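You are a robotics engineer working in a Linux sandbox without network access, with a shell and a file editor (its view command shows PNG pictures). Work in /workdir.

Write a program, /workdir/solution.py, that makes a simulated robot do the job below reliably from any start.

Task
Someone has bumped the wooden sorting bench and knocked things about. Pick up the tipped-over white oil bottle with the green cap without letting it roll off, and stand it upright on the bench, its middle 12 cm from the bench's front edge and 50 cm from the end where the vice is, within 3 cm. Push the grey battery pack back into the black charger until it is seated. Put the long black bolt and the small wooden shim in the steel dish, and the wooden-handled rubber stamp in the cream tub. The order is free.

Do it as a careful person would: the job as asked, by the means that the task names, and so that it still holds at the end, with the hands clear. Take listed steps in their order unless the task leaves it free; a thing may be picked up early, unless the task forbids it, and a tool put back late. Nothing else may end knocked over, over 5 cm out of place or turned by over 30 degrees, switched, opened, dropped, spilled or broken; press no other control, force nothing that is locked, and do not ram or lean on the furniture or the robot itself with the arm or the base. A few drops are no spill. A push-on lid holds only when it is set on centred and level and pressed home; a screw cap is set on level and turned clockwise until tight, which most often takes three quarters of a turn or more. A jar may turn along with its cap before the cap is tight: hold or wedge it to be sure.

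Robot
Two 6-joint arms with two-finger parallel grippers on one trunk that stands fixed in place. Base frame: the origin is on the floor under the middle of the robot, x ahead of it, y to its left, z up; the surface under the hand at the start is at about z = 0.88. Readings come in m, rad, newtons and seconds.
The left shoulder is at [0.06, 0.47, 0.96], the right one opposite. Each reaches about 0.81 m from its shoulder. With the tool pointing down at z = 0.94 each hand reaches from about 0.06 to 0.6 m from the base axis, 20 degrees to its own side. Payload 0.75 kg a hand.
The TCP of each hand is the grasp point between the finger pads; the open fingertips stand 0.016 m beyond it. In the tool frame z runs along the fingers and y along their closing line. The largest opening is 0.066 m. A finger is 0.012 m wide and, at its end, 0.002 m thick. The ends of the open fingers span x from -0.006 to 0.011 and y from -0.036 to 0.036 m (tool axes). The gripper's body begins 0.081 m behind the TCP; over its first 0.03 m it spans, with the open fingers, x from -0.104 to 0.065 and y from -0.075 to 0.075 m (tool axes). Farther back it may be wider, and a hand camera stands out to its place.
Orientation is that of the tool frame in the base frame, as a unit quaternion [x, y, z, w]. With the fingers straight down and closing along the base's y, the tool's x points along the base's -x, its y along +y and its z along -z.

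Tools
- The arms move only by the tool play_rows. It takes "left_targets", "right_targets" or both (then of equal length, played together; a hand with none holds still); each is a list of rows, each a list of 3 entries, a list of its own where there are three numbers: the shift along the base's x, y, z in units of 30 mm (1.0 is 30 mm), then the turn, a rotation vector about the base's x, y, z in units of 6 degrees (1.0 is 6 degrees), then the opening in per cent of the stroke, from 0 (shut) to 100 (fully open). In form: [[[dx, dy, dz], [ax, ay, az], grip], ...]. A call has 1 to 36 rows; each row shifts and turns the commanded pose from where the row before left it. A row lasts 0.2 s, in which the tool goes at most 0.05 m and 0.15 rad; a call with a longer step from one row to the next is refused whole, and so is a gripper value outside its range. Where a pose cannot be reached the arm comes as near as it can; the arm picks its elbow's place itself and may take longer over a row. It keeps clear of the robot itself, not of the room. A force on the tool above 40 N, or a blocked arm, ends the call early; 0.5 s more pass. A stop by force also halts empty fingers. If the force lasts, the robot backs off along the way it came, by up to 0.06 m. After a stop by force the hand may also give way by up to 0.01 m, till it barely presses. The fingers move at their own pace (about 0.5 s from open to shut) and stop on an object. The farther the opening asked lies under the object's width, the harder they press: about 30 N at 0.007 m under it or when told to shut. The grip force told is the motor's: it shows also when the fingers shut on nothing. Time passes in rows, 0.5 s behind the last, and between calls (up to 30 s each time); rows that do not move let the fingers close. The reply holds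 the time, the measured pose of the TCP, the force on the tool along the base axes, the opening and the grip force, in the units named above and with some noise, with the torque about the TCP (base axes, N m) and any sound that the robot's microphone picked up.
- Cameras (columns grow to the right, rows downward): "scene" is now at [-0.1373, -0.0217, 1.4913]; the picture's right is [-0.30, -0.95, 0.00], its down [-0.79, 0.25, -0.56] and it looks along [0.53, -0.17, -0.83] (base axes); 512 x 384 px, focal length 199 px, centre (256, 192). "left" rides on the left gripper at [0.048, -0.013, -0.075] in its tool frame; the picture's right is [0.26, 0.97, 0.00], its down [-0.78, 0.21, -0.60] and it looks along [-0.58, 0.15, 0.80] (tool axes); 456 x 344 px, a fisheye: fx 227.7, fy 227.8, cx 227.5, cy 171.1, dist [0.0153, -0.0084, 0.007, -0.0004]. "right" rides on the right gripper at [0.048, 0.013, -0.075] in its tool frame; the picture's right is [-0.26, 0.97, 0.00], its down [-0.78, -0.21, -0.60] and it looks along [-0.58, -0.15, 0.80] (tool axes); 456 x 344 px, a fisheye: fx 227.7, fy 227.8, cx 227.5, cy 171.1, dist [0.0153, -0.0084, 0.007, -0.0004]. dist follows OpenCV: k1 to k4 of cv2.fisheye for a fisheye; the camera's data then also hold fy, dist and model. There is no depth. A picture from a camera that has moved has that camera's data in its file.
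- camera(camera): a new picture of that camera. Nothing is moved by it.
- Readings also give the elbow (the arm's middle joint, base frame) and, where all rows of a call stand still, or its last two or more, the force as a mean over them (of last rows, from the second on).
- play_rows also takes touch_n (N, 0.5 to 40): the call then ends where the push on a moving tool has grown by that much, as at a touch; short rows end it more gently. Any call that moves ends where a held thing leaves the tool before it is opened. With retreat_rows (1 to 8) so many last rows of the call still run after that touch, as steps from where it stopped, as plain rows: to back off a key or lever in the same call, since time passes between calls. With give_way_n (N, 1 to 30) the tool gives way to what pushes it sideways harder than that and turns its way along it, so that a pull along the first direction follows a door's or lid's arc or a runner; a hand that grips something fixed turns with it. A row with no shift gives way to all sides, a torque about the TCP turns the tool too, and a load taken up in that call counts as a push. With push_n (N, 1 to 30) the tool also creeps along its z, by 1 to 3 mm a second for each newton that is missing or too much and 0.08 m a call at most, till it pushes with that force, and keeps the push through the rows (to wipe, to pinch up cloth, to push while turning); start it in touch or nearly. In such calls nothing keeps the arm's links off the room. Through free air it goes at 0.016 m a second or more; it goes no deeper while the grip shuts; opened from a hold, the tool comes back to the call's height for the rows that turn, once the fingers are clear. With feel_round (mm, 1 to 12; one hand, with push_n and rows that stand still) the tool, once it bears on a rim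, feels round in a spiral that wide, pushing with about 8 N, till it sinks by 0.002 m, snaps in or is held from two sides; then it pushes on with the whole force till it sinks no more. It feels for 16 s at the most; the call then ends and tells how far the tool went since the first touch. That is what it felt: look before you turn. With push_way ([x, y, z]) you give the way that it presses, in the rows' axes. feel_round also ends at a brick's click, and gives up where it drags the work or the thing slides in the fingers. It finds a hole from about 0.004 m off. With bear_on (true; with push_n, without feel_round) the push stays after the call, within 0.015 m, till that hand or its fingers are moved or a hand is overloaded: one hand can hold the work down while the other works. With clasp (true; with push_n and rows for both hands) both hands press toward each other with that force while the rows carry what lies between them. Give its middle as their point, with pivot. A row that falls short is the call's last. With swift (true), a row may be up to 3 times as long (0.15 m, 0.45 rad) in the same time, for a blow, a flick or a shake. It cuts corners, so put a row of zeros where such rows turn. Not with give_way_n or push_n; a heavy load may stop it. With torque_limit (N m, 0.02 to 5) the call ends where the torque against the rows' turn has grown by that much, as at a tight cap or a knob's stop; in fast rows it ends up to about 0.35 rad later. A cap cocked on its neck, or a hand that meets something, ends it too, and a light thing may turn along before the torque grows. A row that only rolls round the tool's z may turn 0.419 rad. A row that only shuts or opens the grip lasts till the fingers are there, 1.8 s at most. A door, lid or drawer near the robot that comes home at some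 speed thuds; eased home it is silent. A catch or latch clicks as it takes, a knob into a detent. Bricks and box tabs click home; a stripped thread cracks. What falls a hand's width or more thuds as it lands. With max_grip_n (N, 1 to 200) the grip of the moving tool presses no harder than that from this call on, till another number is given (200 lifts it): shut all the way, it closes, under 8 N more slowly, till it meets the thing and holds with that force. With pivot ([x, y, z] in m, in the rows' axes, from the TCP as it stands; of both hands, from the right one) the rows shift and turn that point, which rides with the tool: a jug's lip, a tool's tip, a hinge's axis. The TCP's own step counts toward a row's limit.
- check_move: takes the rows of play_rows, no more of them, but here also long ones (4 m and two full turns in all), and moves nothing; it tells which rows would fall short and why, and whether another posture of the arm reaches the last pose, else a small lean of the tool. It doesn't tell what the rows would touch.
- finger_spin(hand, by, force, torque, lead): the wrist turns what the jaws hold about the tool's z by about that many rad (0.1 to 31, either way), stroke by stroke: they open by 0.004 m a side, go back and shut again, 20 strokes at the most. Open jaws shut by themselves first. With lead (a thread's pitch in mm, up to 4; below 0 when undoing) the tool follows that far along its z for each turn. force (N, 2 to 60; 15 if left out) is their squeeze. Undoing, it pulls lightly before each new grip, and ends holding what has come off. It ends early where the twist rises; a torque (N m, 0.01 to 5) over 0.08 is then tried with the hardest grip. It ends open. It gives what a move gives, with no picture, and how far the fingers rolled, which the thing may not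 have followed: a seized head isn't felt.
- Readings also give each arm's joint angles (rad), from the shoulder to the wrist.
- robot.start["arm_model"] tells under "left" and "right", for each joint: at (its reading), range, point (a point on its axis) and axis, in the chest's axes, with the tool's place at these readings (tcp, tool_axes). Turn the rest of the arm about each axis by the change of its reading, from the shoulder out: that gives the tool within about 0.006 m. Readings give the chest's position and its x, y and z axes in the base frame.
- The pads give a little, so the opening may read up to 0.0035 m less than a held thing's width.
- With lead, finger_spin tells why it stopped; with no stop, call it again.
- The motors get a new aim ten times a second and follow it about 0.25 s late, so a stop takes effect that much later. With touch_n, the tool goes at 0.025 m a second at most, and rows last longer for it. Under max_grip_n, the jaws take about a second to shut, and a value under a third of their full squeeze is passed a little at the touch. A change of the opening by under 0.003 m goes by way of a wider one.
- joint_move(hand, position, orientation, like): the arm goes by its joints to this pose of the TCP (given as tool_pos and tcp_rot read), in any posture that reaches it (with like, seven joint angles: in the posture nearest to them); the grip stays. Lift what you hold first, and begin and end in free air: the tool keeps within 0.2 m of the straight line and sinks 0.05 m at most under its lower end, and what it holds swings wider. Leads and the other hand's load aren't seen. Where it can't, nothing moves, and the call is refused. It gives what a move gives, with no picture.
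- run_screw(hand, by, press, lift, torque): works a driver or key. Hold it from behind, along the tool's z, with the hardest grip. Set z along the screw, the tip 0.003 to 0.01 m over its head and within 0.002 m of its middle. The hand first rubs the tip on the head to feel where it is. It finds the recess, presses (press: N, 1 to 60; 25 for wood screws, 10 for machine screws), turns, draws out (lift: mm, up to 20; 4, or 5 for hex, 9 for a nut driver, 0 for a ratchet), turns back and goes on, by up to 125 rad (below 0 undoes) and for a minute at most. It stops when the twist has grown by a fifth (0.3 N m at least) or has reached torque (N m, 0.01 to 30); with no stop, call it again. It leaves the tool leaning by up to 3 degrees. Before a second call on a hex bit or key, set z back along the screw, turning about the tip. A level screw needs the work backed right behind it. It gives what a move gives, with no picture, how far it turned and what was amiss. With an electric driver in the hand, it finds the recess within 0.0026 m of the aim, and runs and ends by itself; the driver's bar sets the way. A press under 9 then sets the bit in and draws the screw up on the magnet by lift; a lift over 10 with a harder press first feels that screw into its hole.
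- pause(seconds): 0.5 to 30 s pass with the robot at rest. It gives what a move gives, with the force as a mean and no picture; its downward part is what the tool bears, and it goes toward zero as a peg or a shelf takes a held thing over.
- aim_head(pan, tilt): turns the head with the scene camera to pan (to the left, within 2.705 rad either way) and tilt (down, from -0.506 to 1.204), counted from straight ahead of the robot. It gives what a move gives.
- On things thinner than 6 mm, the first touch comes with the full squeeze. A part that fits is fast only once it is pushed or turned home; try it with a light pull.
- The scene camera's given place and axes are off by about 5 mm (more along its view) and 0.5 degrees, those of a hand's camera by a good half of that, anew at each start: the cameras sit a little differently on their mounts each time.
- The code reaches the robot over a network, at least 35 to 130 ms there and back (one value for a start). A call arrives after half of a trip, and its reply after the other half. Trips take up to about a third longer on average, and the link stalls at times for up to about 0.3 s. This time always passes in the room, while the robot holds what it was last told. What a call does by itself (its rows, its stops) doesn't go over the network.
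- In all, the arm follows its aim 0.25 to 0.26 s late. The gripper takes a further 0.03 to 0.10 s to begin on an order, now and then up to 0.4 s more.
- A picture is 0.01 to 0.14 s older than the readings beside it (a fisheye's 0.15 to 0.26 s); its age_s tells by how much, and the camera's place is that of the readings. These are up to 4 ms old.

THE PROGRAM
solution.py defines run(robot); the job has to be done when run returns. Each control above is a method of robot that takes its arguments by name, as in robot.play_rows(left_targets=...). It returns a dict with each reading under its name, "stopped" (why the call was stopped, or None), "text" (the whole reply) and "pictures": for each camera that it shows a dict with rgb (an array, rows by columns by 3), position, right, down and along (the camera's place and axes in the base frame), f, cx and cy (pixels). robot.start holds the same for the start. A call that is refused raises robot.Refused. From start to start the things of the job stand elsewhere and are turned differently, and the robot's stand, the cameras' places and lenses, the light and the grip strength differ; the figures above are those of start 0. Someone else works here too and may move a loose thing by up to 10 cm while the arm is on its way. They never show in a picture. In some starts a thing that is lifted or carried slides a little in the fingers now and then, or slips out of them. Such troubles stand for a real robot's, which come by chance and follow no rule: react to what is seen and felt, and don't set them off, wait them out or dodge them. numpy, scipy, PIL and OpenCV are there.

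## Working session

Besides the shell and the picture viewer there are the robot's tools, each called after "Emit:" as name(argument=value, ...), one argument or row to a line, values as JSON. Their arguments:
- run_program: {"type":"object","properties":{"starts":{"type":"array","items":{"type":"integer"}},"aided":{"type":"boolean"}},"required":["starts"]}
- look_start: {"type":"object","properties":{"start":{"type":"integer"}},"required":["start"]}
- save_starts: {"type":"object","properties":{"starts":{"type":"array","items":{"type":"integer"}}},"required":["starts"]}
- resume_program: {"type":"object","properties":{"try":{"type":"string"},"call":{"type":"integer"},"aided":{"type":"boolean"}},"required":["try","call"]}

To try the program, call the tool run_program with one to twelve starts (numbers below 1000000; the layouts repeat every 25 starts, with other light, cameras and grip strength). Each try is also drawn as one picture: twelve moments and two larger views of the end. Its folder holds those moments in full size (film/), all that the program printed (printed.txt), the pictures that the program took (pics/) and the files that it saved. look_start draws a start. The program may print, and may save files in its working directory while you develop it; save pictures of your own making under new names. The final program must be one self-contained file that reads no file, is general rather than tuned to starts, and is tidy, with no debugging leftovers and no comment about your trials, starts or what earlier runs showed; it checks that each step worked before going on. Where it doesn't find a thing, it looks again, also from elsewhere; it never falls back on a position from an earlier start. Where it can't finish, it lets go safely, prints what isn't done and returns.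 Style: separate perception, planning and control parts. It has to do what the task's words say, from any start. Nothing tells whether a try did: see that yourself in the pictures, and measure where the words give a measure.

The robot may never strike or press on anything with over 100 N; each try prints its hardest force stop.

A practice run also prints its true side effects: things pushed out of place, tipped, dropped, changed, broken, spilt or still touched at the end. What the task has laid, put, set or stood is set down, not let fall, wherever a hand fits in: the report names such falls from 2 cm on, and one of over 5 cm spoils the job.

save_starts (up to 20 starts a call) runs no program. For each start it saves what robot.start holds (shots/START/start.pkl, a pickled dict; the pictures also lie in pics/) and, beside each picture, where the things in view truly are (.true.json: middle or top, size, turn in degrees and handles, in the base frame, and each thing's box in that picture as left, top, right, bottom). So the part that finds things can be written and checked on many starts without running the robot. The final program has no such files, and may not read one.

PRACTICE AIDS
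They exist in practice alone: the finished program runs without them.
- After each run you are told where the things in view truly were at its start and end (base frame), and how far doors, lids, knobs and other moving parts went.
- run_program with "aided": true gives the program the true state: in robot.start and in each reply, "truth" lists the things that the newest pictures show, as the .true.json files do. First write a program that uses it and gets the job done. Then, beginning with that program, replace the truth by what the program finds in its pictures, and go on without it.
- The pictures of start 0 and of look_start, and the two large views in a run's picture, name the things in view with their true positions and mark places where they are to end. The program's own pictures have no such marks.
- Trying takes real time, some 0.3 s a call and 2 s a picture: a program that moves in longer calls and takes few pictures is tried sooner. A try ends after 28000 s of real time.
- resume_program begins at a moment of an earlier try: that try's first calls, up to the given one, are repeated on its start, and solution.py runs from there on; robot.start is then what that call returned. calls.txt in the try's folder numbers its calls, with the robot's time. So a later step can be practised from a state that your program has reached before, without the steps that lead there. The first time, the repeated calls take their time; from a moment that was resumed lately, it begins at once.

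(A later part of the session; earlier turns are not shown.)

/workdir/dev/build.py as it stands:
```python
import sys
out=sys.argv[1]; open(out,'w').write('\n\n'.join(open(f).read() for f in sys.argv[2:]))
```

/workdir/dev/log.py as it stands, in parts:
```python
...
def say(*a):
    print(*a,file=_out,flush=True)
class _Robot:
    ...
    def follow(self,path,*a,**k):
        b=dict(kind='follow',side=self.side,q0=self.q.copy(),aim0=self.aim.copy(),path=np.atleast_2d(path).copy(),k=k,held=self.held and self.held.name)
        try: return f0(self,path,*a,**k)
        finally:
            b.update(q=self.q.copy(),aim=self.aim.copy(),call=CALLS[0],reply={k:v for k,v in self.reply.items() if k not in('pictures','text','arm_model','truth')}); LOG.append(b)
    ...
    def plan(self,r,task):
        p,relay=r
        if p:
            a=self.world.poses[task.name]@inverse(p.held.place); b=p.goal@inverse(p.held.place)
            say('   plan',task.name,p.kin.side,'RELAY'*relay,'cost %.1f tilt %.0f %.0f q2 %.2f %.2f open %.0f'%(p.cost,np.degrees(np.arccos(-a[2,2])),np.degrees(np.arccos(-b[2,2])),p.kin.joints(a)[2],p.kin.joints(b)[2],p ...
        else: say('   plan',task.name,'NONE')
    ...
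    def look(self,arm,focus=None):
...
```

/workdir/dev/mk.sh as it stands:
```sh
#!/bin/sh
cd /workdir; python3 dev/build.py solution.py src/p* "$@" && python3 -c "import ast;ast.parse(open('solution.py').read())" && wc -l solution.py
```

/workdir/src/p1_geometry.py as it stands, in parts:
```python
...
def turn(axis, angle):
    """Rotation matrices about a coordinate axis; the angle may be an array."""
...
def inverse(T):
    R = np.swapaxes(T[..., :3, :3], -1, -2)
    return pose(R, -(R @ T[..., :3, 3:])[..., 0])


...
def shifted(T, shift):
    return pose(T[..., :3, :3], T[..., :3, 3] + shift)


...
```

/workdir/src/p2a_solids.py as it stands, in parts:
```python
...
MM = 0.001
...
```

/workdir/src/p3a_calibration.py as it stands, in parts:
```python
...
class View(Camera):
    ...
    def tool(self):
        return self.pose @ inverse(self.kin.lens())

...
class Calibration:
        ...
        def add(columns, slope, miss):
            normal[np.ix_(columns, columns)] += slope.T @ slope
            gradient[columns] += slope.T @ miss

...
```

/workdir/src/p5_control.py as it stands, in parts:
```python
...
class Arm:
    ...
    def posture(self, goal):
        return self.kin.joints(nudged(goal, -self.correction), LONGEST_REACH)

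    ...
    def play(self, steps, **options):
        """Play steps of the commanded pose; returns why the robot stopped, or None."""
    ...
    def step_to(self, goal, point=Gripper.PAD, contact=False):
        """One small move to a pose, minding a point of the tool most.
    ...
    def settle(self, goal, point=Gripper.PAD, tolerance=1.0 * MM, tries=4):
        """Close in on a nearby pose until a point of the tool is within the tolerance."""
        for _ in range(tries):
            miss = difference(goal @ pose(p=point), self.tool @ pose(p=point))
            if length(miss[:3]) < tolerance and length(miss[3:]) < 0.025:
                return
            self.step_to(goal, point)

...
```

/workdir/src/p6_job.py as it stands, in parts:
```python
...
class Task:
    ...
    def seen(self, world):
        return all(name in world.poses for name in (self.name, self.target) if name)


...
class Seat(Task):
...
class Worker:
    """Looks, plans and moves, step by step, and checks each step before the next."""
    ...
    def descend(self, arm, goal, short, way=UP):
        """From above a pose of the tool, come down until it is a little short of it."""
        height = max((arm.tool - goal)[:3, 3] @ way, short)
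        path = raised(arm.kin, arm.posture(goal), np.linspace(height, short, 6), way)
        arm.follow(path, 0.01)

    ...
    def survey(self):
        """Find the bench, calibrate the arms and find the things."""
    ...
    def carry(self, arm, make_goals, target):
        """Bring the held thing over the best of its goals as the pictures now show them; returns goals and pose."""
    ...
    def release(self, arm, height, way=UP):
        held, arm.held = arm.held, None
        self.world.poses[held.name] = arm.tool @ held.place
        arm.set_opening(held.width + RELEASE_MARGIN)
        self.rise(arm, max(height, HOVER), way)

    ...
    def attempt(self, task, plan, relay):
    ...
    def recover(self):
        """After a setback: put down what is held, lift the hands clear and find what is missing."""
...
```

```bash
cd /workdir; for d in runs/007_start* runs/011_start* runs/012*; do echo $d $(stat -c %y $d/log.pkl 2>/dev/null| cut -c12-19) $(stat -c %w $d | cut -c12-19) $(stat -c %y $d/film.png | cut -c12-19); done; tail -3 runs/012_start0/calls.txt | cut -c1-200; sed -n 166,180p runs/012_start0/calls.txt | cut -c1-200; nproc
```

```text
runs/007_start0 03:59:28 03:55:26 00:00:00
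runs/007_start1 04:00:27 03:56:44 00:00:00
runs/007_start10 04:00:29 03:56:42 00:00:00
runs/007_start11 03:59:23 03:55:25 00:00:00
runs/007_start2 04:00:25 03:56:44 00:00:00
runs/007_start3 03:59:59 03:56:04 00:00:00
runs/007_start4 03:59:48 03:56:00 00:00:00
runs/007_start5 03:59:59 03:56:00 00:00:00
runs/007_start6 04:00:08 03:56:02 00:00:00
runs/007_start7 03:59:26 03:55:24 00:00:00
runs/007_start8 03:59:14 03:55:25 00:00:00
runs/007_start9 04:00:28 03:56:47 00:00:00
runs/011_start0 05:03:01 04:57:57 00:00:00
runs/011_start2 05:02:54 04:57:55 00:00:00
runs/011_start5 04:57:56 00:00:00
runs/011_start7 05:02:45 04:57:54 00:00:00
runs/012_start0 05:38:21 05:17:41 00:00:00
310 679.5 s play_rows
311 679.6 s camera
312 686.5 s play_rows
166 347.5 s play_rows
167 347.6 s camera
168 349.3 s play_rows
169 350.6 s play_rows
170 352.0 s play_rows
171 353.4 s play_rows
172 356.1 s play_rows
173 358.7 s play_rows
174 361.5 s play_rows
175 363.6 s play_rows
176 365.8 s play_rows
177 368.0 s play_rows
178 368.0 s camera
179 369.3 s play_rows
180 372.3 s play_rows
2
```

```bash
cd /workdir; cat > dev/ex10.py <<'E'
def _seat(self,arm,task):
    name=task.name; rng=np.random.default_rng(int(abs(self.robot.start['right_joint angles'][1])*1e4))
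    goals,place=self.carry(arm,task.goals,task.target)
    seat=inverse(self.world.poses[task.target])@place
    self.descend(arm,place@inverse(arm.held.place),0.030,goals.way)
    foot=arm.held.place[:3,3]
    def tell(what):
        C=self.world.poses[task.target]; B=inverse(C)@arm.tool@arm.held.place
        say('   >>',what,'foot',(B[:3,3]/MM).round(1),'lean',np.degrees(B[:2,2]).round(1),'yaw %.1f'%np.degrees(np.arctan(B[1,0]/B[0,0])),'F',arm.reply[arm.side+'_wrist_force'])
    def truth():
        b,c=TRUTH['spare battery pack'],TRUTH['battery charger']; say('   >> true',(turn(Z,-np.radians(c['yaw']))@(np.array(b['centre'])-c['centre'])*1e3).round(1),b['yaw']-c['yaw'],b['tilt'],c['centre'],c['tilt'])
    def goal(off): return self.world.poses[task.target]@shifted(seat,np.array([*off,0])*MM)@inverse(arm.held.place)
    offs=[(0,0)]+[(x,0) for x in rng.choice([-3,-2,-1,1,2,3],2,False)]+[(0,y) for y in rng.choice([-3,-2,-1,1,2,3],3,False)]
    for off in offs:
        self.look(arm,task.target); g=goal(off)
        arm.settle(shifted(g,.027*goals.way),foot,.5*MM); tell('over %d %d'%off)
        arm.step_to(shifted(g,.0225*goals.way),foot,True); tell('step')
        arm.step_to(shifted(g,.018*goals.way),foot,True); tell('down')
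        arm.follow([arm.posture(shifted(g,.030*goals.way))],.005)
    self.look(arm,task.target); off=rng.choice([-3,3],2); g=goal(off)
    arm.settle(shifted(g,.026*goals.way),foot,.8*MM); tell('feel from %d %d'%tuple(off))
    arm.play(np.zeros((4,6)),push_n=15,push_way=(-goals.way).tolist(),feel_round=6); tell('felt'); self.look(arm,task.target); tell('seen'); truth()
    for f in (20,28):
        arm.play(np.zeros((10,6)),push_n=f,push_way=(-goals.way).tolist()); tell(f); self.look(arm,task.target); tell('seen'); truth()
    self.release(arm,.06,goals.way); self.tracker.stowed.add(name)
Worker.seat=_seat
_fh=fit_held
def fit_held(held,view):
    _fh(held,view); return held,1
def _run(robot):
    w=Worker(robot); w.survey(); t=Seat('B','battery','charger')
    for i in range(4):
        try:
            p,r=w.plan(t); w.attempt(t,p,r)
            if not r: break
        except Setback as s:
            say('setback',s)
            if 'battery' in w.world.lost: break
            w.recover()
    if t.seen(w.world): say('   >> final',((inverse(w.world.poses['charger'])@w.world.poses['battery'])[:3,2:]*[1,1e3]).T.round(2))
    b,c=TRUTH['spare battery pack'],TRUTH['battery charger']; say('   >> true',b,c)
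E
dev/mk.sh dev/log.py dev/ex10.py
```

```text
2196 solution.py
```

Emit:
run_program(
  starts=[0,1,2,3,5,7,11,13],
  aided=true,
)

```text
start 0: the program ran to its end; ended at 272 s after 132 calls; force stops 0; side effects: none; picture: runs/013_start0/film.png
truly, at the start (base frame, m): battery charger middle [0.589, -0.253, 0.904], turned -64.0 degrees; roller bolt middle [0.382, -0.055, 0.884], turned -90.0 degrees; steel parts dish middle [0.605, -0.074, 0.901], turned 6.0 degrees; wooden shim middle [0.3, -0.17, 0.89], turned 29.0 degrees; silicone oil bottle middle [0.344, -0.437, 0.902], turned 2.0 degrees; side bench top top [0.538, -0.52, 0.88], turned -90.0 degrees; rubber stamp middle [0.35, -0.32, 0.919], turned -90.0 degrees; empty plastic tub middle [0.397, 0.108, 0.91], turned 145.0 degrees; lid middle [0.344, -0.494, 0.902], turned 2.0 degrees; vice jaw middle [0.233, 0.22, 0.95], slid to -0.0 (shut 0.0, open 0.08); parts scale middle [0.55, -0.5, 0.889], turned -90.0 degrees; vice screw bar middle [0.158, 0.22, 0.926], turned to -0.0 degrees (shut 0.0, open 200.0); spare battery pack middle [0.29, -0.07, 0.907], turned -90.0 degrees; ink pad middle [0.31, -0.68, 0.888], turned -90.0 degrees; battery charger plug middle [0.727, -0.25, 0.942], turned -90.0 degrees
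truly, at the end (base frame, m): battery charger middle [0.584, -0.26, 0.904], turned -64.0 degrees; roller bolt middle [0.382, -0.055, 0.884], turned -90.0 degrees; steel parts dish middle [0.605, -0.074, 0.901], turned 6.0 degrees; wooden shim middle [0.3, -0.17, 0.89], turned 29.0 degrees; silicone oil bottle middle [0.344, -0.437, 0.902], turned 2.0 degrees; side bench top top [0.538, -0.52, 0.88], turned -90.0 degrees; rubber stamp middle [0.35, -0.32, 0.919], turned -90.0 degrees; empty plastic tub middle [0.397, 0.108, 0.91], turned 145.0 degrees; spare battery pack middle [0.597, -0.243, 0.942], turned 116.0 degrees; battery charger plug middle [0.727, -0.25, 0.942], turned -90.0 degrees; battery charger cord middle [0.683, -0.211, 0.886]; parts scale middle [0.55, -0.5, 0.889], turned -90.0 degrees; second right small parts cabinet drawer middle [0.758, -0.016, 1.055], slid to 0.0 (shut 0.0, open 0.125); third right small parts cabinet drawer middle [0.758, -0.016, 0.982], slid to 0.0 (shut 0.0, open 0.125); top right small parts cabinet drawer middle [0.758, -0.016, 1.128], slid to 0.0 (shut 0.0, open 0.125); bottom right small parts cabinet drawer middle [0.758, -0.016, 0.909], slid to 0.0001 (shut 0.0, open 0.125)
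truly, parts that move: vice jaw slides from 0 (shut) to 80 (open) mm: -0 at the start, -0 to -0 on the way, -0 at the end; vice screw bar turns from 0 (shut) to 200 (open) degrees: -0 at the start, -0 to -0 on the way, -0 at the end; motor test switch turns from 0 (shut) to 60 (open) degrees: 0 at the start, 0 to 0 on the way, 0 at the end; second second small parts cabinet drawer slides from 0 (shut) to 125 (open) mm: 0 at the start, 0 to 0 on the way, 0 at the end; second left small parts cabinet drawer slides from 0 (shut) to 125 (open) mm: 0 at the start, 0 to 0 on the way, 0 at the end; top second small parts cabinet drawer slides from 0 (shut) to 125 (open) mm: 0 at the start, 0 to 0 on the way, 0 at the end; top left small parts cabinet drawer slides from 0 (shut) to 125 (open) mm: 0 at the start, 0 to 0 on the way, 0 at the end; third second small parts cabinet drawer slides from 0 (shut) to 125 (open) mm: 0 at the start, 0 to 0 on the way, 0 at the end

start 1: the program ran to its end; ended at 282 s after 134 calls; force stops 0; side effects: none; picture: runs/013_start1/film.png
truly, at the start (base frame, m): battery charger middle [0.567, -0.262, 0.904], turned -72.0 degrees; roller bolt middle [0.432, -0.005, 0.884], turned -90.0 degrees; steel parts dish middle [0.63, -0.065, 0.901], turned -27.0 degrees; wooden shim middle [0.467, -0.12, 0.89], turned -49.0 degrees; silicone oil bottle middle [0.394, -0.387, 0.902], turned 2.0 degrees; side bench top top [0.588, -0.47, 0.88], turned -90.0 degrees; rubber stamp middle [0.4, -0.269, 0.919], turned -90.0 degrees; empty plastic tub middle [0.498, 0.122, 0.91], turned -116.0 degrees; vice jaw middle [0.283, 0.27, 0.95], slid to -0.0 (shut 0.0, open 0.08); spare battery pack middle [0.34, -0.02, 0.907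], turned -90.0 degrees; vice screw bar middle [0.208, 0.27, 0.926], turned to -0.0 degrees (shut 0.0, open 200.0); lid middle [0.394, -0.444, 0.902], turned 2.0 degrees
truly, at the end (base frame, m): battery charger middle [0.567, -0.268, 0.904], turned -71.0 degrees; roller bolt middle [0.432, -0.005, 0.884], turned -90.0 degrees; steel parts dish middle [0.63, -0.065, 0.901], turned -27.0 degrees; wooden shim middle [0.467, -0.12, 0.89], turned -49.0 degrees; silicone oil bottle middle [0.394, -0.387, 0.902], turned 2.0 degrees; side bench top top [0.588, -0.47, 0.88], turned -90.0 degrees; rubber stamp middle [0.4, -0.269, 0.919], turned -90.0 degrees; empty plastic tub middle [0.498, 0.122, 0.91], turned -116.0 degrees; spare battery pack middle [0.577, -0.265, 0.942], turned -71.0 degrees; battery charger cord middle [0.695, -0.203, 0.886]; battery charger plug middle [0.777, -0.2, 0.942], turned -90.0 degrees; parts scale middle [0.6, -0.45, 0.889], turned -90.0 degrees; lid middle [0.394, -0.444, 0.902], turned 2.0 degrees; left side bench drawer middle [0.508, -0.027, 0.741], slid to 0.0 (shut 0.0, open 0.385); third right small parts cabinet drawer middle [0.808, 0.035, 0.982], slid to 0.0 (shut 0.0, open 0.125); second right small parts cabinet drawer middle [0.808, 0.035, 1.055], slid to 0.0 (shut 0.0, open 0.125)
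truly, parts that move: vice jaw slides from 0 (shut) to 80 (open) mm: -0 at the start, -0 to -0 on the way, -0 at the end; vice screw bar turns from 0 (shut) to 200 (open) degrees: -0 at the start, -0 to -0 on the way, -0 at the end; motor test switch turns from 0 (shut) to 60 (open) degrees: 0 at the start, 0 to 0 on the way, 0 at the end; second left small parts cabinet drawer slides from 0 (shut) to 125 (open) mm: 0 at the start, 0 to 0 on the way, 0 at the end; top left small parts cabinet drawer slides from 0 (shut) to 125 (open) mm: 0 at the start, 0 to 0 on the way, 0 at the end; second second small parts cabinet drawer slides from 0 (shut) to 125 (open) mm: 0 at the start, 0 to 0 on the way, 0 at the end; top second small parts cabinet drawer slides from 0 (shut) to 125 (open) mm: 0 at the start, 0 to 0 on the way, 0 at the end; top right small parts cabinet drawer slides from 0 (shut) to 125 (open) mm: 0 at the start, 0 to 0 on the way, 0 at the end

start 2: the program ran to its end; ended at 259 s after 130 calls; force stops 1, the hardest at 40 N; side effects: none; picture: runs/013_start2/film.png
truly, at the start (base frame, m): battery charger middle [0.53, -0.196, 0.904], turned -69.0 degrees; roller bolt middle [0.432, -0.005, 0.884], turned -90.0 degrees; steel parts dish middle [0.579, -0.03, 0.901], turned -93.0 degrees; wooden shim middle [0.295, -0.232, 0.89], turned 89.0 degrees; silicone oil bottle middle [0.394, -0.387, 0.902], turned 2.0 degrees; side bench top top [0.588, -0.47, 0.88], turned -90.0 degrees; rubber stamp middle [0.4, -0.27, 0.919], turned -90.0 degrees; empty plastic tub middle [0.489, 0.131, 0.91], turned 144.0 degrees; vice jaw middle [0.283, 0.27, 0.95], slid to -0.0 (shut 0.0, open 0.08); spare battery pack middle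 [0.34, -0.02, 0.907], turned -90.0 degrees; vice screw bar middle [0.208, 0.27, 0.926], turned to -0.0 degrees (shut 0.0, open 200.0); lid middle [0.394, -0.444, 0.902], turned 2.0 degrees
truly, at the end (base frame, m): battery charger middle [0.532, -0.195, 0.904], turned -69.0 degrees; roller bolt middle [0.432, -0.005, 0.884], turned -90.0 degrees; steel parts dish middle [0.579, -0.03, 0.901], turned -93.0 degrees; wooden shim middle [0.295, -0.232, 0.89], turned 89.0 degrees; silicone oil bottle middle [0.394, -0.387, 0.902], turned 2.0 degrees; side bench top top [0.588, -0.47, 0.88], turned -90.0 degrees; rubber stamp middle [0.4, -0.27, 0.919], turned -90.0 degrees; empty plastic tub middle [0.489, 0.131, 0.91], turned 144.0 degrees; spare battery pack middle [0.551, -0.188, 0.927], turned -68.0 degrees; battery charger cord middle [0.689, -0.173, 0.887]; battery charger plug middle [0.777, -0.2, 0.942], turned -90.0 degrees; parts scale middle [0.6, -0.45, 0.889], turned -90.0 degrees; left side bench drawer middle [0.508, -0.028, 0.741], slid to 0.0 (shut 0.0, open 0.385); third right small parts cabinet drawer middle [0.808, 0.034, 0.982], slid to 0.0 (shut 0.0, open 0.125); second right small parts cabinet drawer middle [0.808, 0.034, 1.055], slid to 0.0 (shut 0.0, open 0.125); bottom right small parts cabinet drawer middle [0.808, 0.034, 0.909], slid to 0.0 (shut 0.0, open 0.125)
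truly, parts that move: vice jaw slides from 0 (shut) to 80 (open) mm: -0 at the start, -0 to -0 on the way, -0 at the end; vice screw bar turns from 0 (shut) to 200 (open) degrees: -0 at the start, -0 to -0 on the way, -0 at the end; motor test switch turns from 0 (shut) to 60 (open) degrees: 0 at the start, 0 to 0 on the way, 0 at the end; second left small parts cabinet drawer slides from 0 (shut) to 125 (open) mm: 0 at the start, 0 to 0 on the way, 0 at the end; top left small parts cabinet drawer slides from 0 (shut) to 125 (open) mm: 0 at the start, 0 to 0 on the way, 0 at the end; second second small parts cabinet drawer slides from 0 (shut) to 125 (open) mm: 0 at the start, 0 to 0 on the way, 0 at the end; third left small parts cabinet drawer slides from 0 (shut) to 125 (open) mm: 0 at the start, 0 to 0 on the way, 0 at the end; top second small parts cabinet drawer slides from 0 (shut) to 125 (open) mm: 0 at the start, 0 to 0 on the way, 0 at the end

start 3: the program ran to its end; ended at 353 s after 158 calls; force stops 0; side effects: none; picture: runs/013_start3/film.png
truly, at the start (base frame, m): battery charger middle [0.657, -0.108, 0.904], turned -50.0 degrees; roller bolt middle [0.482, 0.145, 0.884], turned -90.0 degrees; steel parts dish middle [0.705, 0.159, 0.901], turned -60.0 degrees; wooden shim middle [0.48, -0.02, 0.89], turned 173.0 degrees; silicone oil bottle middle [0.444, -0.237, 0.902], turned 2.0 degrees; side bench top top [0.638, -0.32, 0.88], turned -90.0 degrees; rubber stamp middle [0.45, -0.119, 0.919], turned -90.0 degrees; empty plastic tub middle [0.479, 0.268, 0.91], turned -177.0 degrees; spare battery pack middle [0.39, 0.13, 0.907], turned -90.0 degrees; vice jaw middle [0.333, 0.42, 0.95], slid to -0.0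 (shut 0.0, open 0.08); motor test switch middle [0.53, -0.6, 0.951], turned to 0.0 degrees (shut 0.0, open 60.0); ink pad middle [0.41, -0.48, 0.888], turned -90.0 degrees; vice screw bar middle [0.258, 0.42, 0.926], turned to -0.0 degrees (shut 0.0, open 200.0); yellow flywheel guard middle [0.621, -0.816, 0.97], turned to -0.0 degrees (shut 0.0, open 100.0); motor flywheel middle [0.645, -0.775, 0.95], turned to 0.0 degrees (shut 0.0, open 360.0)
truly, at the end (base frame, m): battery charger middle [0.663, -0.101, 0.904], turned -50.0 degrees; roller bolt middle [0.482, 0.145, 0.884], turned -90.0 degrees; steel parts dish middle [0.705, 0.159, 0.901], turned -60.0 degrees; wooden shim middle [0.48, -0.02, 0.89], turned 173.0 degrees; silicone oil bottle middle [0.444, -0.237, 0.902], turned 2.0 degrees; side bench top top [0.638, -0.32, 0.88], turned -90.0 degrees; rubber stamp middle [0.45, -0.119, 0.919], turned -90.0 degrees; empty plastic tub middle [0.479, 0.268, 0.91], turned -177.0 degrees; spare battery pack middle [0.674, -0.081, 0.946], turned 130.0 degrees; battery charger cord middle [0.762, -0.026, 0.886]; battery charger plug middle [0.827, -0.05, 0.942], turned -90.0 degrees; parts scale middle [0.65, -0.3, 0.889], turned -90.0 degrees; lid middle [0.444, -0.294, 0.902], turned 2.0 degrees; parts scale tare button middle [0.564, -0.355, 0.899], slid to -0.0 (shut 0.0, open 0.002); vice screw bar middle [0.258, 0.42, 0.926], turned to -0.0 degrees (shut 0.0, open 200.0); left side bench drawer middle [0.558, 0.123, 0.741], slid to 0.0 (shut 0.0, open 0.385)
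truly, parts that move: vice jaw slides from 0 (shut) to 80 (open) mm: -0 at the start, -0 to -0 on the way, -0 at the end; motor test switch turns from 0 (shut) to 60 (open) degrees: 0 at the start, 0 to 0 on the way, 0 at the end; vice screw bar turns from 0 (shut) to 200 (open) degrees: -0 at the start, -0 to -0 on the way, -0 at the end; yellow flywheel guard turns from 0 (shut) to 100 (open) degrees: -0 at the start, -0 to -0 on the way, -0 at the end; motor flywheel turns from 0 (shut) to 360 (open) degrees: 0 at the start, 0 to 0 on the way, 0 at the end; second left small parts cabinet drawer slides from 0 (shut) to 125 (open) mm: 0 at the start, 0 to 0 on the way, 0 at the end; second second small parts cabinet drawer slides from 0 (shut) to 125 (open) mm: 0 at the start, 0 to 0 on the way, 0 at the end; top left small parts cabinet drawer slides from 0 (shut) to 125 (open) mm: 0 at the start, 0 to 0 on the way, 0 at the end

start 5: the program ran to its end; ended at 297 s after 134 calls; force stops 0; side effects: none; picture: runs/013_start5/film.png
truly, at the start (base frame, m): battery charger middle [0.63, -0.225, 0.904], turned 6.0 degrees; roller bolt middle [0.482, 0.045, 0.884], turned -90.0 degrees; steel parts dish middle [0.638, -0.006, 0.901], turned -122.0 degrees; wooden shim middle [0.37, -0.179, 0.89], turned -65.0 degrees; silicone oil bottle middle [0.444, -0.337, 0.902], turned 2.0 degrees; side bench top top [0.638, -0.42, 0.88], turned -90.0 degrees; rubber stamp middle [0.45, -0.22, 0.919], turned -90.0 degrees; empty plastic tub middle [0.478, 0.171, 0.91], turned -64.0 degrees; spare battery pack middle [0.39, 0.03, 0.907], turned -90.0 degrees; vice jaw middle [0.333, 0.32, 0.95], slid to -0.0 (shut 0.0, open 0.08); vice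 screw bar middle [0.258, 0.32, 0.926], turned to -0.0 degrees (shut 0.0, open 200.0)
truly, at the end (base frame, m): battery charger middle [0.633, -0.225, 0.904], turned 8.0 degrees; roller bolt middle [0.482, 0.045, 0.884], turned -90.0 degrees; steel parts dish middle [0.638, -0.006, 0.901], turned -122.0 degrees; wooden shim middle [0.37, -0.179, 0.89], turned -65.0 degrees; silicone oil bottle middle [0.444, -0.337, 0.902], turned 2.0 degrees; side bench top top [0.638, -0.42, 0.88], turned -90.0 degrees; rubber stamp middle [0.45, -0.22, 0.919], turned -90.0 degrees; empty plastic tub middle [0.478, 0.171, 0.91], turned -64.0 degrees; spare battery pack middle [0.63, -0.205, 0.927], turned -172.0 degrees; battery charger cord middle [0.725, -0.144, 0.888]; battery charger plug middle [0.827, -0.15, 0.942], turned -90.0 degrees; parts scale middle [0.65, -0.4, 0.889], turned -90.0 degrees; lid middle [0.444, -0.394, 0.902], turned 2.0 degrees; parts scale tare button middle [0.564, -0.455, 0.899], slid to -0.0 (shut 0.0, open 0.002); left side bench drawer middle [0.558, 0.022, 0.741], slid to 0.0 (shut 0.0, open 0.385); third right small parts cabinet drawer middle [0.858, 0.084, 0.982], slid to 0.0 (shut 0.0, open 0.125)
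truly, parts that move: vice jaw slides from 0 (shut) to 80 (open) mm: -0 at the start, -0 to -0 on the way, -0 at the end; vice screw bar turns from 0 (shut) to 200 (open) degrees: -0 at the start, -0 to -0 on the way, -0 at the end; motor test switch turns from 0 (shut) to 60 (open) degrees: 0 at the start, 0 to 0 on the way, 0 at the end; second left small parts cabinet drawer slides from 0 (shut) to 125 (open) mm: 0 at the start, 0 to 0 on the way, 0 at the end; top left small parts cabinet drawer slides from 0 (shut) to 125 (open) mm: 0 at the start, 0 to 0 on the way, 0 at the end; second second small parts cabinet drawer slides from 0 (shut) to 125 (open) mm: 0 at the start, 0 to 0 on the way, 0 at the end; top second small parts cabinet drawer slides from 0 (shut) to 125 (open) mm: 0 at the start, 0 to 0 on the way, 0 at the end; top third small parts cabinet drawer slides from 0 (shut) to 125 (open) mm: 0 at the start, 0 to 0 on the way, 0 at the end

start 7: the program crashed; ended at 249 s after 121 calls; force stops 0; side effects: spare battery is still touched; picture: runs/013_start7/film.png
truly, at the start (base frame, m): battery charger middle [0.578, -0.254, 0.904], turned -171.0 degrees; roller bolt middle [0.382, -0.055, 0.884], turned -90.0 degrees; steel parts dish middle [0.514, -0.08, 0.901], turned 92.0 degrees; wooden shim middle [0.276, -0.156, 0.89], turned -33.0 degrees; silicone oil bottle middle [0.344, -0.437, 0.902], turned 2.0 degrees; side bench top top [0.538, -0.52, 0.88], turned -90.0 degrees; rubber stamp middle [0.35, -0.32, 0.919], turned -90.0 degrees; empty plastic tub middle [0.423, 0.103, 0.91], turned 36.0 degrees; lid middle [0.344, -0.494, 0.902], turned 2.0 degrees; vice jaw middle [0.233, 0.22, 0.95], slid to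 -0.0 (shut 0.0, open 0.08); spare battery pack middle [0.29, -0.07, 0.907], turned -90.0 degrees; vice screw bar middle [0.158, 0.22, 0.926], turned to -0.0 degrees (shut 0.0, open 200.0); parts scale middle [0.55, -0.5, 0.889], turned -90.0 degrees
truly, at the end (base frame, m): battery charger middle [0.585, -0.244, 0.904], turned -173.0 degrees; roller bolt middle [0.382, -0.055, 0.884], turned -90.0 degrees; steel parts dish middle [0.514, -0.08, 0.901], turned 92.0 degrees; wooden shim middle [0.276, -0.156, 0.89], turned -33.0 degrees; silicone oil bottle middle [0.344, -0.437, 0.902], turned 2.0 degrees; side bench top top [0.538, -0.52, 0.88], turned -90.0 degrees; rubber stamp middle [0.35, -0.32, 0.919], turned -90.0 degrees; empty plastic tub middle [0.423, 0.103, 0.91], turned 36.0 degrees; spare battery pack middle [0.59, -0.262, 0.953], turned -173.0 degrees; battery charger cord middle [0.652, -0.283, 0.888]; battery charger plug middle [0.727, -0.25, 0.942], turned -90.0 degrees; parts scale middle [0.55, -0.5, 0.889], turned -90.0 degrees; third right small parts cabinet drawer middle [0.758, -0.016, 0.982], slid to 0.0 (shut 0.0, open 0.125); bottom right small parts cabinet drawer middle [0.758, -0.016, 0.909], slid to 0.0 (shut 0.0, open 0.125); second right small parts cabinet drawer middle [0.758, -0.016, 1.055], slid to 0.0 (shut 0.0, open 0.125); left side bench drawer middle [0.458, -0.078, 0.741], slid to 0.0 (shut 0.0, open 0.385)
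truly, parts that move: vice jaw slides from 0 (shut) to 80 (open) mm: -0 at the start, -0 to -0 on the way, -0 at the end; vice screw bar turns from 0 (shut) to 200 (open) degrees: -0 at the start, -0 to -0 on the way, -0 at the end; motor test switch turns from 0 (shut) to 60 (open) degrees: 0 at the start, 0 to 0 on the way, 0 at the end; second left small parts cabinet drawer slides from 0 (shut) to 125 (open) mm: 0 at the start, 0 to 0 on the way, 0 at the end; second second small parts cabinet drawer slides from 0 (shut) to 125 (open) mm: 0 at the start, 0 to 0 on the way, 0 at the end; top left small parts cabinet drawer slides from 0 (shut) to 125 (open) mm: 0 at the start, 0 to 0 on the way, 0 at the end; top second small parts cabinet drawer slides from 0 (shut) to 125 (open) mm: 0 at the start, 0 to 0 on the way, 0 at the end; third left small parts cabinet drawer slides from 0 (shut) to 125 (open) mm: 0 at the start, 0 to 0 on the way, 0 at the end
Traceback (most recent call last):
  File "solution.py", line 2148, in run
    try: _run(RB)
         ~~~~^^^^
  File "solution.py", line 2189, in _run
    p,r=w.plan(t); w.attempt(t,p,r)
                   ~~~~~~~~~^^^^^^^
  File "solution.py", line 2019, in attempt
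    self.seat(arm, task)
    ~~~~~~~~~^^^^^^^^^^^
  File "solution.py", line 2177, in _seat
    arm.play(np.zeros((4,6)),push_n=15,push_way=(-goals.way).tolist(),feel_round=6); tell('felt'); self.look(arm,task.target); tell('seen'); truth()
                                                                                                                               ~~~~^^^^^^^^
  File "solution.py", line 2163, in tell
    C=self.world.poses[task.target]; B=inverse(C)@arm.tool@arm.held.place
      ~~~~~~~~~~~~~~~~^^^^^^^^^^^^^
KeyError: 'charger'

start 11: the program ran to its end; ended at 288 s after 134 calls; force stops 0; side effects: none; picture: runs/013_start11/film.png
truly, at the start (base frame, m): battery charger middle [0.628, -0.218, 0.911], turned 138.0 degrees; roller bolt middle [0.382, -0.055, 0.884], turned -90.0 degrees; steel parts dish middle [0.601, -0.044, 0.901], turned 175.0 degrees; wooden shim middle [0.323, -0.242, 0.89], turned -8.0 degrees; silicone oil bottle middle [0.344, -0.437, 0.902], turned 2.0 degrees; side bench top top [0.538, -0.52, 0.88], turned -90.0 degrees; rubber stamp middle [0.35, -0.319, 0.919], turned -90.0 degrees; empty plastic tub middle [0.401, 0.064, 0.91], turned -78.0 degrees; lid middle [0.344, -0.494, 0.902], turned 2.0 degrees; vice jaw middle [0.233, 0.22, 0.95], slid to -0.0 (shut 0.0, open 0.08); parts scale tare button middle [0.464, -0.555, 0.899], slid to -0.0 (shut 0.0, open 0.002); parts scale middle [0.55, -0.5, 0.889], turned -90.0 degrees; vice screw bar middle [0.158, 0.22, 0.926], turned to -0.0 degrees (shut 0.0, open 200.0); spare battery pack middle [0.29, -0.07, 0.907], turned -90.0 degrees; ink pad middle [0.31, -0.68, 0.888], turned -90.0 degrees; battery charger cord middle [0.644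, -0.243, 0.888]
truly, at the end (base frame, m): battery charger middle [0.621, -0.213, 0.91], turned 140.0 degrees; roller bolt middle [0.382, -0.055, 0.884], turned -90.0 degrees; steel parts dish middle [0.601, -0.044, 0.901], turned 175.0 degrees; wooden shim middle [0.323, -0.242, 0.89], turned -8.0 degrees; silicone oil bottle middle [0.344, -0.437, 0.902], turned 2.0 degrees; side bench top top [0.538, -0.52, 0.88], turned -90.0 degrees; rubber stamp middle [0.35, -0.319, 0.919], turned -90.0 degrees; empty plastic tub middle [0.401, 0.064, 0.91], turned -78.0 degrees; spare battery pack middle [0.621, -0.215, 0.961], turned -23.0 degrees; battery charger plug middle [0.727, -0.25, 0.942], turned -90.0 degrees; battery charger cord middle [0.643, -0.242, 0.887]; parts scale middle [0.55, -0.5, 0.889], turned -90.0 degrees; second right small parts cabinet drawer middle [0.758, -0.015, 1.055], slid to 0.0 (shut 0.0, open 0.125); third right small parts cabinet drawer middle [0.758, -0.015, 0.982], slid to 0.0 (shut 0.0, open 0.125); top right small parts cabinet drawer middle [0.758, -0.015, 1.128], slid to 0.0 (shut 0.0, open 0.125); bottom right small parts cabinet drawer middle [0.758, -0.015, 0.909], slid to 0.0 (shut 0.0, open 0.125)
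truly, parts that move: vice jaw slides from 0 (shut) to 80 (open) mm: -0 at the start, -0 to -0 on the way, -0 at the end; parts scale tare button slides from 0 (shut) to 2 (open) mm: -0 at the start, -0 to -0 on the way, -0 at the end; vice screw bar turns from 0 (shut) to 200 (open) degrees: -0 at the start, -0 to -0 on the way, -0 at the end; motor test switch turns from 0 (shut) to 60 (open) degrees: 0 at the start, 0 to 0 on the way, 0 at the end; second left small parts cabinet drawer slides from 0 (shut) to 125 (open) mm: 0 at the start, 0 to 0 on the way, 0 at the end; top left small parts cabinet drawer slides from 0 (shut) to 125 (open) mm: 0 at the start, 0 to 0 on the way, 0 at the end; second second small parts cabinet drawer slides from 0 (shut) to 125 (open) mm: 0 at the start, 0 to 0 on the way, 0 at the end; top second small parts cabinet drawer slides from 0 (shut) to 125 (open) mm: 0 at the start, 0 to 0 on the way, 0 at the end

start 13: the program ran to its end; ended at 435 s after 224 calls; force stops 0; side effects: none; picture: runs/013_start13/film.png
truly, at the start (base frame, m): battery charger middle [0.575, -0.217, 0.911], turned -129.0 degrees; roller bolt middle [0.432, -0.005, 0.884], turned -90.0 degrees; steel parts dish middle [0.592, -0.037, 0.901], turned -165.0 degrees; wooden shim middle [0.332, -0.167, 0.89], turned -28.0 degrees; silicone oil bottle middle [0.394, -0.387, 0.902], turned 2.0 degrees; side bench top top [0.588, -0.47, 0.88], turned -90.0 degrees; rubber stamp middle [0.4, -0.27, 0.919], turned -90.0 degrees; empty plastic tub middle [0.459, 0.157, 0.91], turned 38.0 degrees; vice jaw middle [0.283, 0.27, 0.95], slid to -0.0 (shut 0.0, open 0.08); vice screw bar middle [0.208, 0.27, 0.926], turned to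 -0.0 degrees (shut 0.0, open 200.0); spare battery pack middle [0.34, -0.02, 0.907], turned -90.0 degrees; lid middle [0.394, -0.444, 0.902], turned 2.0 degrees
truly, at the end (base frame, m): battery charger middle [0.59, -0.199, 0.907], turned -138.0 degrees; roller bolt middle [0.432, -0.005, 0.884], turned -90.0 degrees; steel parts dish middle [0.592, -0.037, 0.901], turned -165.0 degrees; wooden shim middle [0.332, -0.167, 0.89], turned -28.0 degrees; silicone oil bottle middle [0.394, -0.387, 0.902], turned 2.0 degrees; side bench top top [0.588, -0.47, 0.88], turned -90.0 degrees; rubber stamp middle [0.4, -0.27, 0.919], turned -90.0 degrees; empty plastic tub middle [0.459, 0.157, 0.91], turned 38.0 degrees; spare battery pack middle [0.602, -0.213, 0.931], turned 42.0 degrees; battery charger cord middle [0.696, -0.209, 0.888]; battery charger plug middle [0.777, -0.2, 0.942], turned -90.0 degrees; parts scale middle [0.6, -0.45, 0.889], turned -90.0 degrees; lid middle [0.394, -0.444, 0.902], turned 2.0 degrees; third right small parts cabinet drawer middle [0.808, 0.034, 0.982], slid to 0.0 (shut 0.0, open 0.125); second right small parts cabinet drawer middle [0.808, 0.034, 1.055], slid to 0.0 (shut 0.0, open 0.125); bottom right small parts cabinet drawer middle [0.808, 0.034, 0.909], slid to 0.0 (shut 0.0, open 0.125)
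truly, parts that move: vice jaw slides from 0 (shut) to 80 (open) mm: -0 at the start, -0 to -0 on the way, -0 at the end; vice screw bar turns from 0 (shut) to 200 (open) degrees: -0 at the start, -0 to -0 on the way, -0 at the end; motor test switch turns from 0 (shut) to 60 (open) degrees: 0 at the start, 0 to 0 on the way, 0 at the end; second left small parts cabinet drawer slides from 0 (shut) to 125 (open) mm: 0 at the start, 0 to 0 on the way, 0 at the end; top left small parts cabinet drawer slides from 0 (shut) to 125 (open) mm: 0 at the start, 0 to 0 on the way, 0 at the end; second second small parts cabinet drawer slides from 0 (shut) to 125 (open) mm: 0 at the start, 0 to 0 on the way, 0 at the end; top right small parts cabinet drawer slides from 0 (shut) to 125 (open) mm: 0 at the start, 0 to 0 on the way, 0 at the end; second right small parts cabinet drawer slides from 0 (shut) to 125 (open) mm: 0 at the start, 0 to 0 on the way, 0 at the end
```

```bash
cd /workdir; ls; ls src dev; wc -l src/*; cat dev/ex10.py; cat dev/log.py; cat dev/mk.sh
```

```text
dev
pics
runs
shots
solution.py
src
start0
tmp
tools_view.py
dev:
an1.py
an2.py
an3.py
an4.py
an5.py
an6.py
ba0.py
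base.py
boot.py
build.py
carve.py
colours.py
core0.py
data.py
ex1.py
ex10.py
ex2.py
ex3.py
ex4.py
ex5.py
ex6.py
ex7.py
ex8.py
ex9.py
lib.py
log.py
meas.py
mk.sh
mont.py
shapes.py
show.py
t1.py
t_plan.py
t_search.py
tmp_models.py
tmp_plan.py
truthpose.py

src:
p0_head.py
p1_geometry.py
p2a_solids.py
p2b_things.py
p3a_calibration.py
p3b_fit.py
p3c_track.py
p4a_paths.py
p4b_grasps.py
p5_control.py
p6_job.py
    15 src/p0_head.py
   205 src/p1_geometry.py
   218 src/p2a_solids.py
    38 src/p2b_things.py
   339 src/p3a_calibration.py
   238 src/p3b_fit.py
    88 src/p3c_track.py
   156 src/p4a_paths.py
   245 src/p4b_grasps.py
   130 src/p5_control.py
   375 src/p6_job.py
  2047 total
def _seat(self,arm,task):
    name=task.name; rng=np.random.default_rng(int(abs(self.robot.start['right_joint angles'][1])*1e4))
    goals,place=self.carry(arm,task.goals,task.target)
    seat=inverse(self.world.poses[task.target])@place
    self.descend(arm,place@inverse(arm.held.place),0.030,goals.way)
    foot=arm.held.place[:3,3]
    def tell(what):
        C=self.world.poses[task.target]; B=inverse(C)@arm.tool@arm.held.place
        say('   >>',what,'foot',(B[:3,3]/MM).round(1),'lean',np.degrees(B[:2,2]).round(1),'yaw %.1f'%np.degrees(np.arctan(B[1,0]/B[0,0])),'F',arm.reply[arm.side+'_wrist_force'])
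    def truth():
        b,c=TRUTH['spare battery pack'],TRUTH['battery charger']; say('   >> true',(turn(Z,-np.radians(c['yaw']))@(np.array(b['centre'])-c['centre'])*1e3).round(1),b['yaw']-c['yaw'],b['tilt'],c['centre'],c['tilt'])
    def goal(off): return self.world.poses[task.target]@shifted(seat,np.array([*off,0])*MM)@inverse(arm.held.place)
    offs=[(0,0)]+[(x,0) for x in rng.choice([-3,-2,-1,1,2,3],2,False)]+[(0,y) for y in rng.choice([-3,-2,-1,1,2,3],3,False)]
    for off in offs:
        self.look(arm,task.target); g=goal(off)
        arm.settle(shifted(g,.027*goals.way),foot,.5*MM); tell('over %d %d'%off)
        arm.step_to(shifted(g,.0225*goals.way),foot,True); tell('step')
        arm.step_to(shifted(g,.018*goals.way),foot,True); tell('down')
        arm.follow([arm.posture(shifted(g,.030*goals.way))],.005)
    self.look(arm,task.target); off=rng.choice([-3,3],2); g=goal(off)
    arm.settle(shifted(g,.026*goals.way),foot,.8*MM); tell('feel from %d %d'%tuple(off))
    arm.play(np.zeros((4,6)),push_n=15,push_way=(-goals.way).tolist(),feel_round=6); tell('felt'); self.look(arm,task.target); tell('seen'); truth()
    for f in (20,28):
        arm.play(np.zeros((10,6)),push_n=f,push_way=(-goals.way).tolist()); tell(f); self.look(arm,task.target); tell('seen'); truth()
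    self.release(arm,.06,goals.way); self.tracker.stowed.add(name)
Worker.seat=_seat
_fh=fit_held
def fit_held(held,view):
    _fh(held,view); return held,1
def _run(robot):
    w=Worker(robot); w.survey(); t=Seat('B','battery','charger')
    for i in range(4):
        try:
            p,r=w.plan(t); w.attempt(t,p,r)
            if not r: break
        except Setback as s:
            say('setback',s)
            if 'battery' in w.world.lost: break
            w.recover()
    if t.seen(w.world): say('   >> final',((inverse(w.world.poses['charger'])@w.world.poses['battery'])[:3,2:]*[1,1e3]).T.round(2))
    b,c=TRUTH['spare battery pack'],TRUTH['battery charger']; say('   >> true',b,c)
import pickle as _pickle, time as _time, traceback as _tb
LOG=[]; VIEWS=[]; TRUTH={}; _out=open('trace.txt','w'); _T0=_time.time(); CALLS=[0]
def say(*a):
    print(*a,file=_out,flush=True)
class _Robot:
    def __init__(s,r): s._r=r; s.t=0
    def __getattr__(s,k):
        f=getattr(s._r,k)
        if k in('start','Refused'): return f
        def g(**kw):
            r=f(**kw); CALLS[0]+=1; s.t=r.get('t',s.t)
            if 'truth' in r and k=='camera': TRUTH.update({t['name']:t for t in r['truth']}); s.truth=r['truth']
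            extra=[l for l in r['text'].split('\n') if l and not any(l.startswith(p) for p in('t:','left_','right_','chest','head','left j','right j'))] if k!='camera' else []
            if r.get('stopped') or extra: say('   <%d %s> %s | %s'%(CALLS[0],k,r.get('stopped'),extra))
            return r
        return g
def _wrap():
    f0=Arm.follow; p0=Arm.picture
    def follow(self,path,*a,**k):
        b=dict(kind='follow',side=self.side,q0=self.q.copy(),aim0=self.aim.copy(),path=np.atleast_2d(path).copy(),k=k,held=self.held and self.held.name)
        try: return f0(self,path,*a,**k)
        finally:
            b.update(q=self.q.copy(),aim=self.aim.copy(),call=CALLS[0],reply={k:v for k,v in self.reply.items() if k not in('pictures','text','arm_model','truth')}); LOG.append(b)
    def picture(self):
        v=p0(self); VIEWS.append(v); LOG.append(dict(kind='pic',side=self.side,q=v.q.copy(),gap=v.gap,rgb=v.rgb,t=self.reply['t'],call=CALLS[0],truth=getattr(self.robot,'truth',None),held0=self.held and (self.held.name,self.held.place,self.held.width))); return v
    Arm.follow=follow; Arm.picture=picture
    def traced(cls,name,show=None):
        f=getattr(cls,name)
        def g(self,*a,**k):
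            say('[%d t=%.0f] %s'%(CALLS[0],RB.t,name),*[x for x in a if isinstance(x,str)],*[x.side for x in a if isinstance(x,Arm)])
            r=f(self,*a,**k)
            if show: show(self,r,*a)
            return r
        setattr(cls,name,g)
    for n in('survey','inspect','pick','carry','release','recover','seat'): traced(Worker,n)
    def plan(self,r,task):
        p,relay=r
        if p:
            a=self.world.poses[task.name]@inverse(p.held.place); b=p.goal@inverse(p.held.place)
            say('   plan',task.name,p.kin.side,'RELAY'*relay,'cost %.1f tilt %.0f %.0f q2 %.2f %.2f open %.0f'%(p.cost,np.degrees(np.arccos(-a[2,2])),np.degrees(np.arccos(-b[2,2])),p.kin.joints(a)[2],p.kin.joints(b)[2],p.opening*1e3))
        else: say('   plan',task.name,'NONE')
    traced(Worker,'plan',plan)
    l0=Worker.look
    def look(self,arm,focus=None):
        before=dict(self.world.poses); h=arm.held; v=l0(self,arm,focus); L=[l for l in LOG if l['kind']=='pic'][-1]
        L.update(poses=dict(self.world.poses),focus=focus,held=arm.held and (arm.held.name,arm.held.place,arm.held.width))
        s='   look #%d corr %s'%(len(VIEWS)-1,(arm.correction*1e3).round(1))
        for n,p in before.items():
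            if n not in self.world.poses: s+=' LOST '+n
            elif self.world.poses[n] is not p: s+=' %s %.1f (%.2f)'%(n,MODELS[n].apart(p,self.world.poses[n])*1e3,agreement(MODELS[n],self.world.poses[n],[v],self.world.bodies([n])))
            elif n==focus: s+=' %s unchanged'%n
        say(s); return v
    Worker.look=look
    h0=fit_held
    def fh(held,view):
        r=h0(held,view); m=pose(p=MODELS[held.name].middle); say('   held',held.name,'score %.2f'%r[1],(difference(r[0].place@m,held.place@m)*1e3).round(1),'gap %.1f'%(view.gap*1e3)); return r
    globals()['fit_held']=fh
    c0=Tracker.confirm
    def confirm(self,name,views):
        p=self.world.poses[name]; c0(self,name,views); w=self.world
        say('   confirm',name,'LOST' if name in w.lost else '%.1f mm score %.2f'%(MODELS[name].apart(p,w.poses[name])*1e3,agreement(MODELS[name],w.poses[name],views,w.bodies([name]))))
    Tracker.confirm=confirm
    s0=Tracker.search
    def search(self,views,around=None):
        lost=list(self.world.lost); s0(self,views,around); w=self.world
        say('   search',len(views),around is None,{n:None if n in w.lost else (w.middle(n).round(3).tolist(),round(agreement(MODELS[n],w.poses[n],best_views(MODELS[n],w.poses[n],views,w.bodies([n]),7),w.bodies([n])),2)) for n in lost})
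    Tracker.search=search
    w0=Worker.__init__
    def init(self,robot): w0(self,robot); globals()['WORKER']=self
    Worker.__init__=init
np.set_printoptions(suppress=True,linewidth=200)
_wrap(); _run=run; _print=print
def print(*a,**k):
    if 'file' not in k: _print('!!',*a,file=_out,flush=True)
    _print(*a,**k)
def run(robot):
    global RB
    RB=_Robot(robot)
    try: _run(RB)
    except BaseException: say(_tb.format_exc()); raise
    finally:
        for l,v in zip([l for l in LOG if l['kind']=='pic'],VIEWS): l['pose']=v.pose; l['error']=v.kin.error
        say('calls',CALLS[0],'pics',len(VIEWS),'real %.0f'%(_time.time()-_T0),'t',RB.t)
        _pickle.dump(dict(start=robot.start,log=LOG,TT=TRUTH,bench=WORKER.world and WORKER.world.bench,poses=WORKER.world and WORKER.world.poses),open('log.pkl','wb'))
#!/bin/sh
cd /workdir; python3 dev/build.py solution.py src/p* "$@" && python3 -c "import ast;ast.parse(open('solution.py').read())" && wc -l solution.py
```

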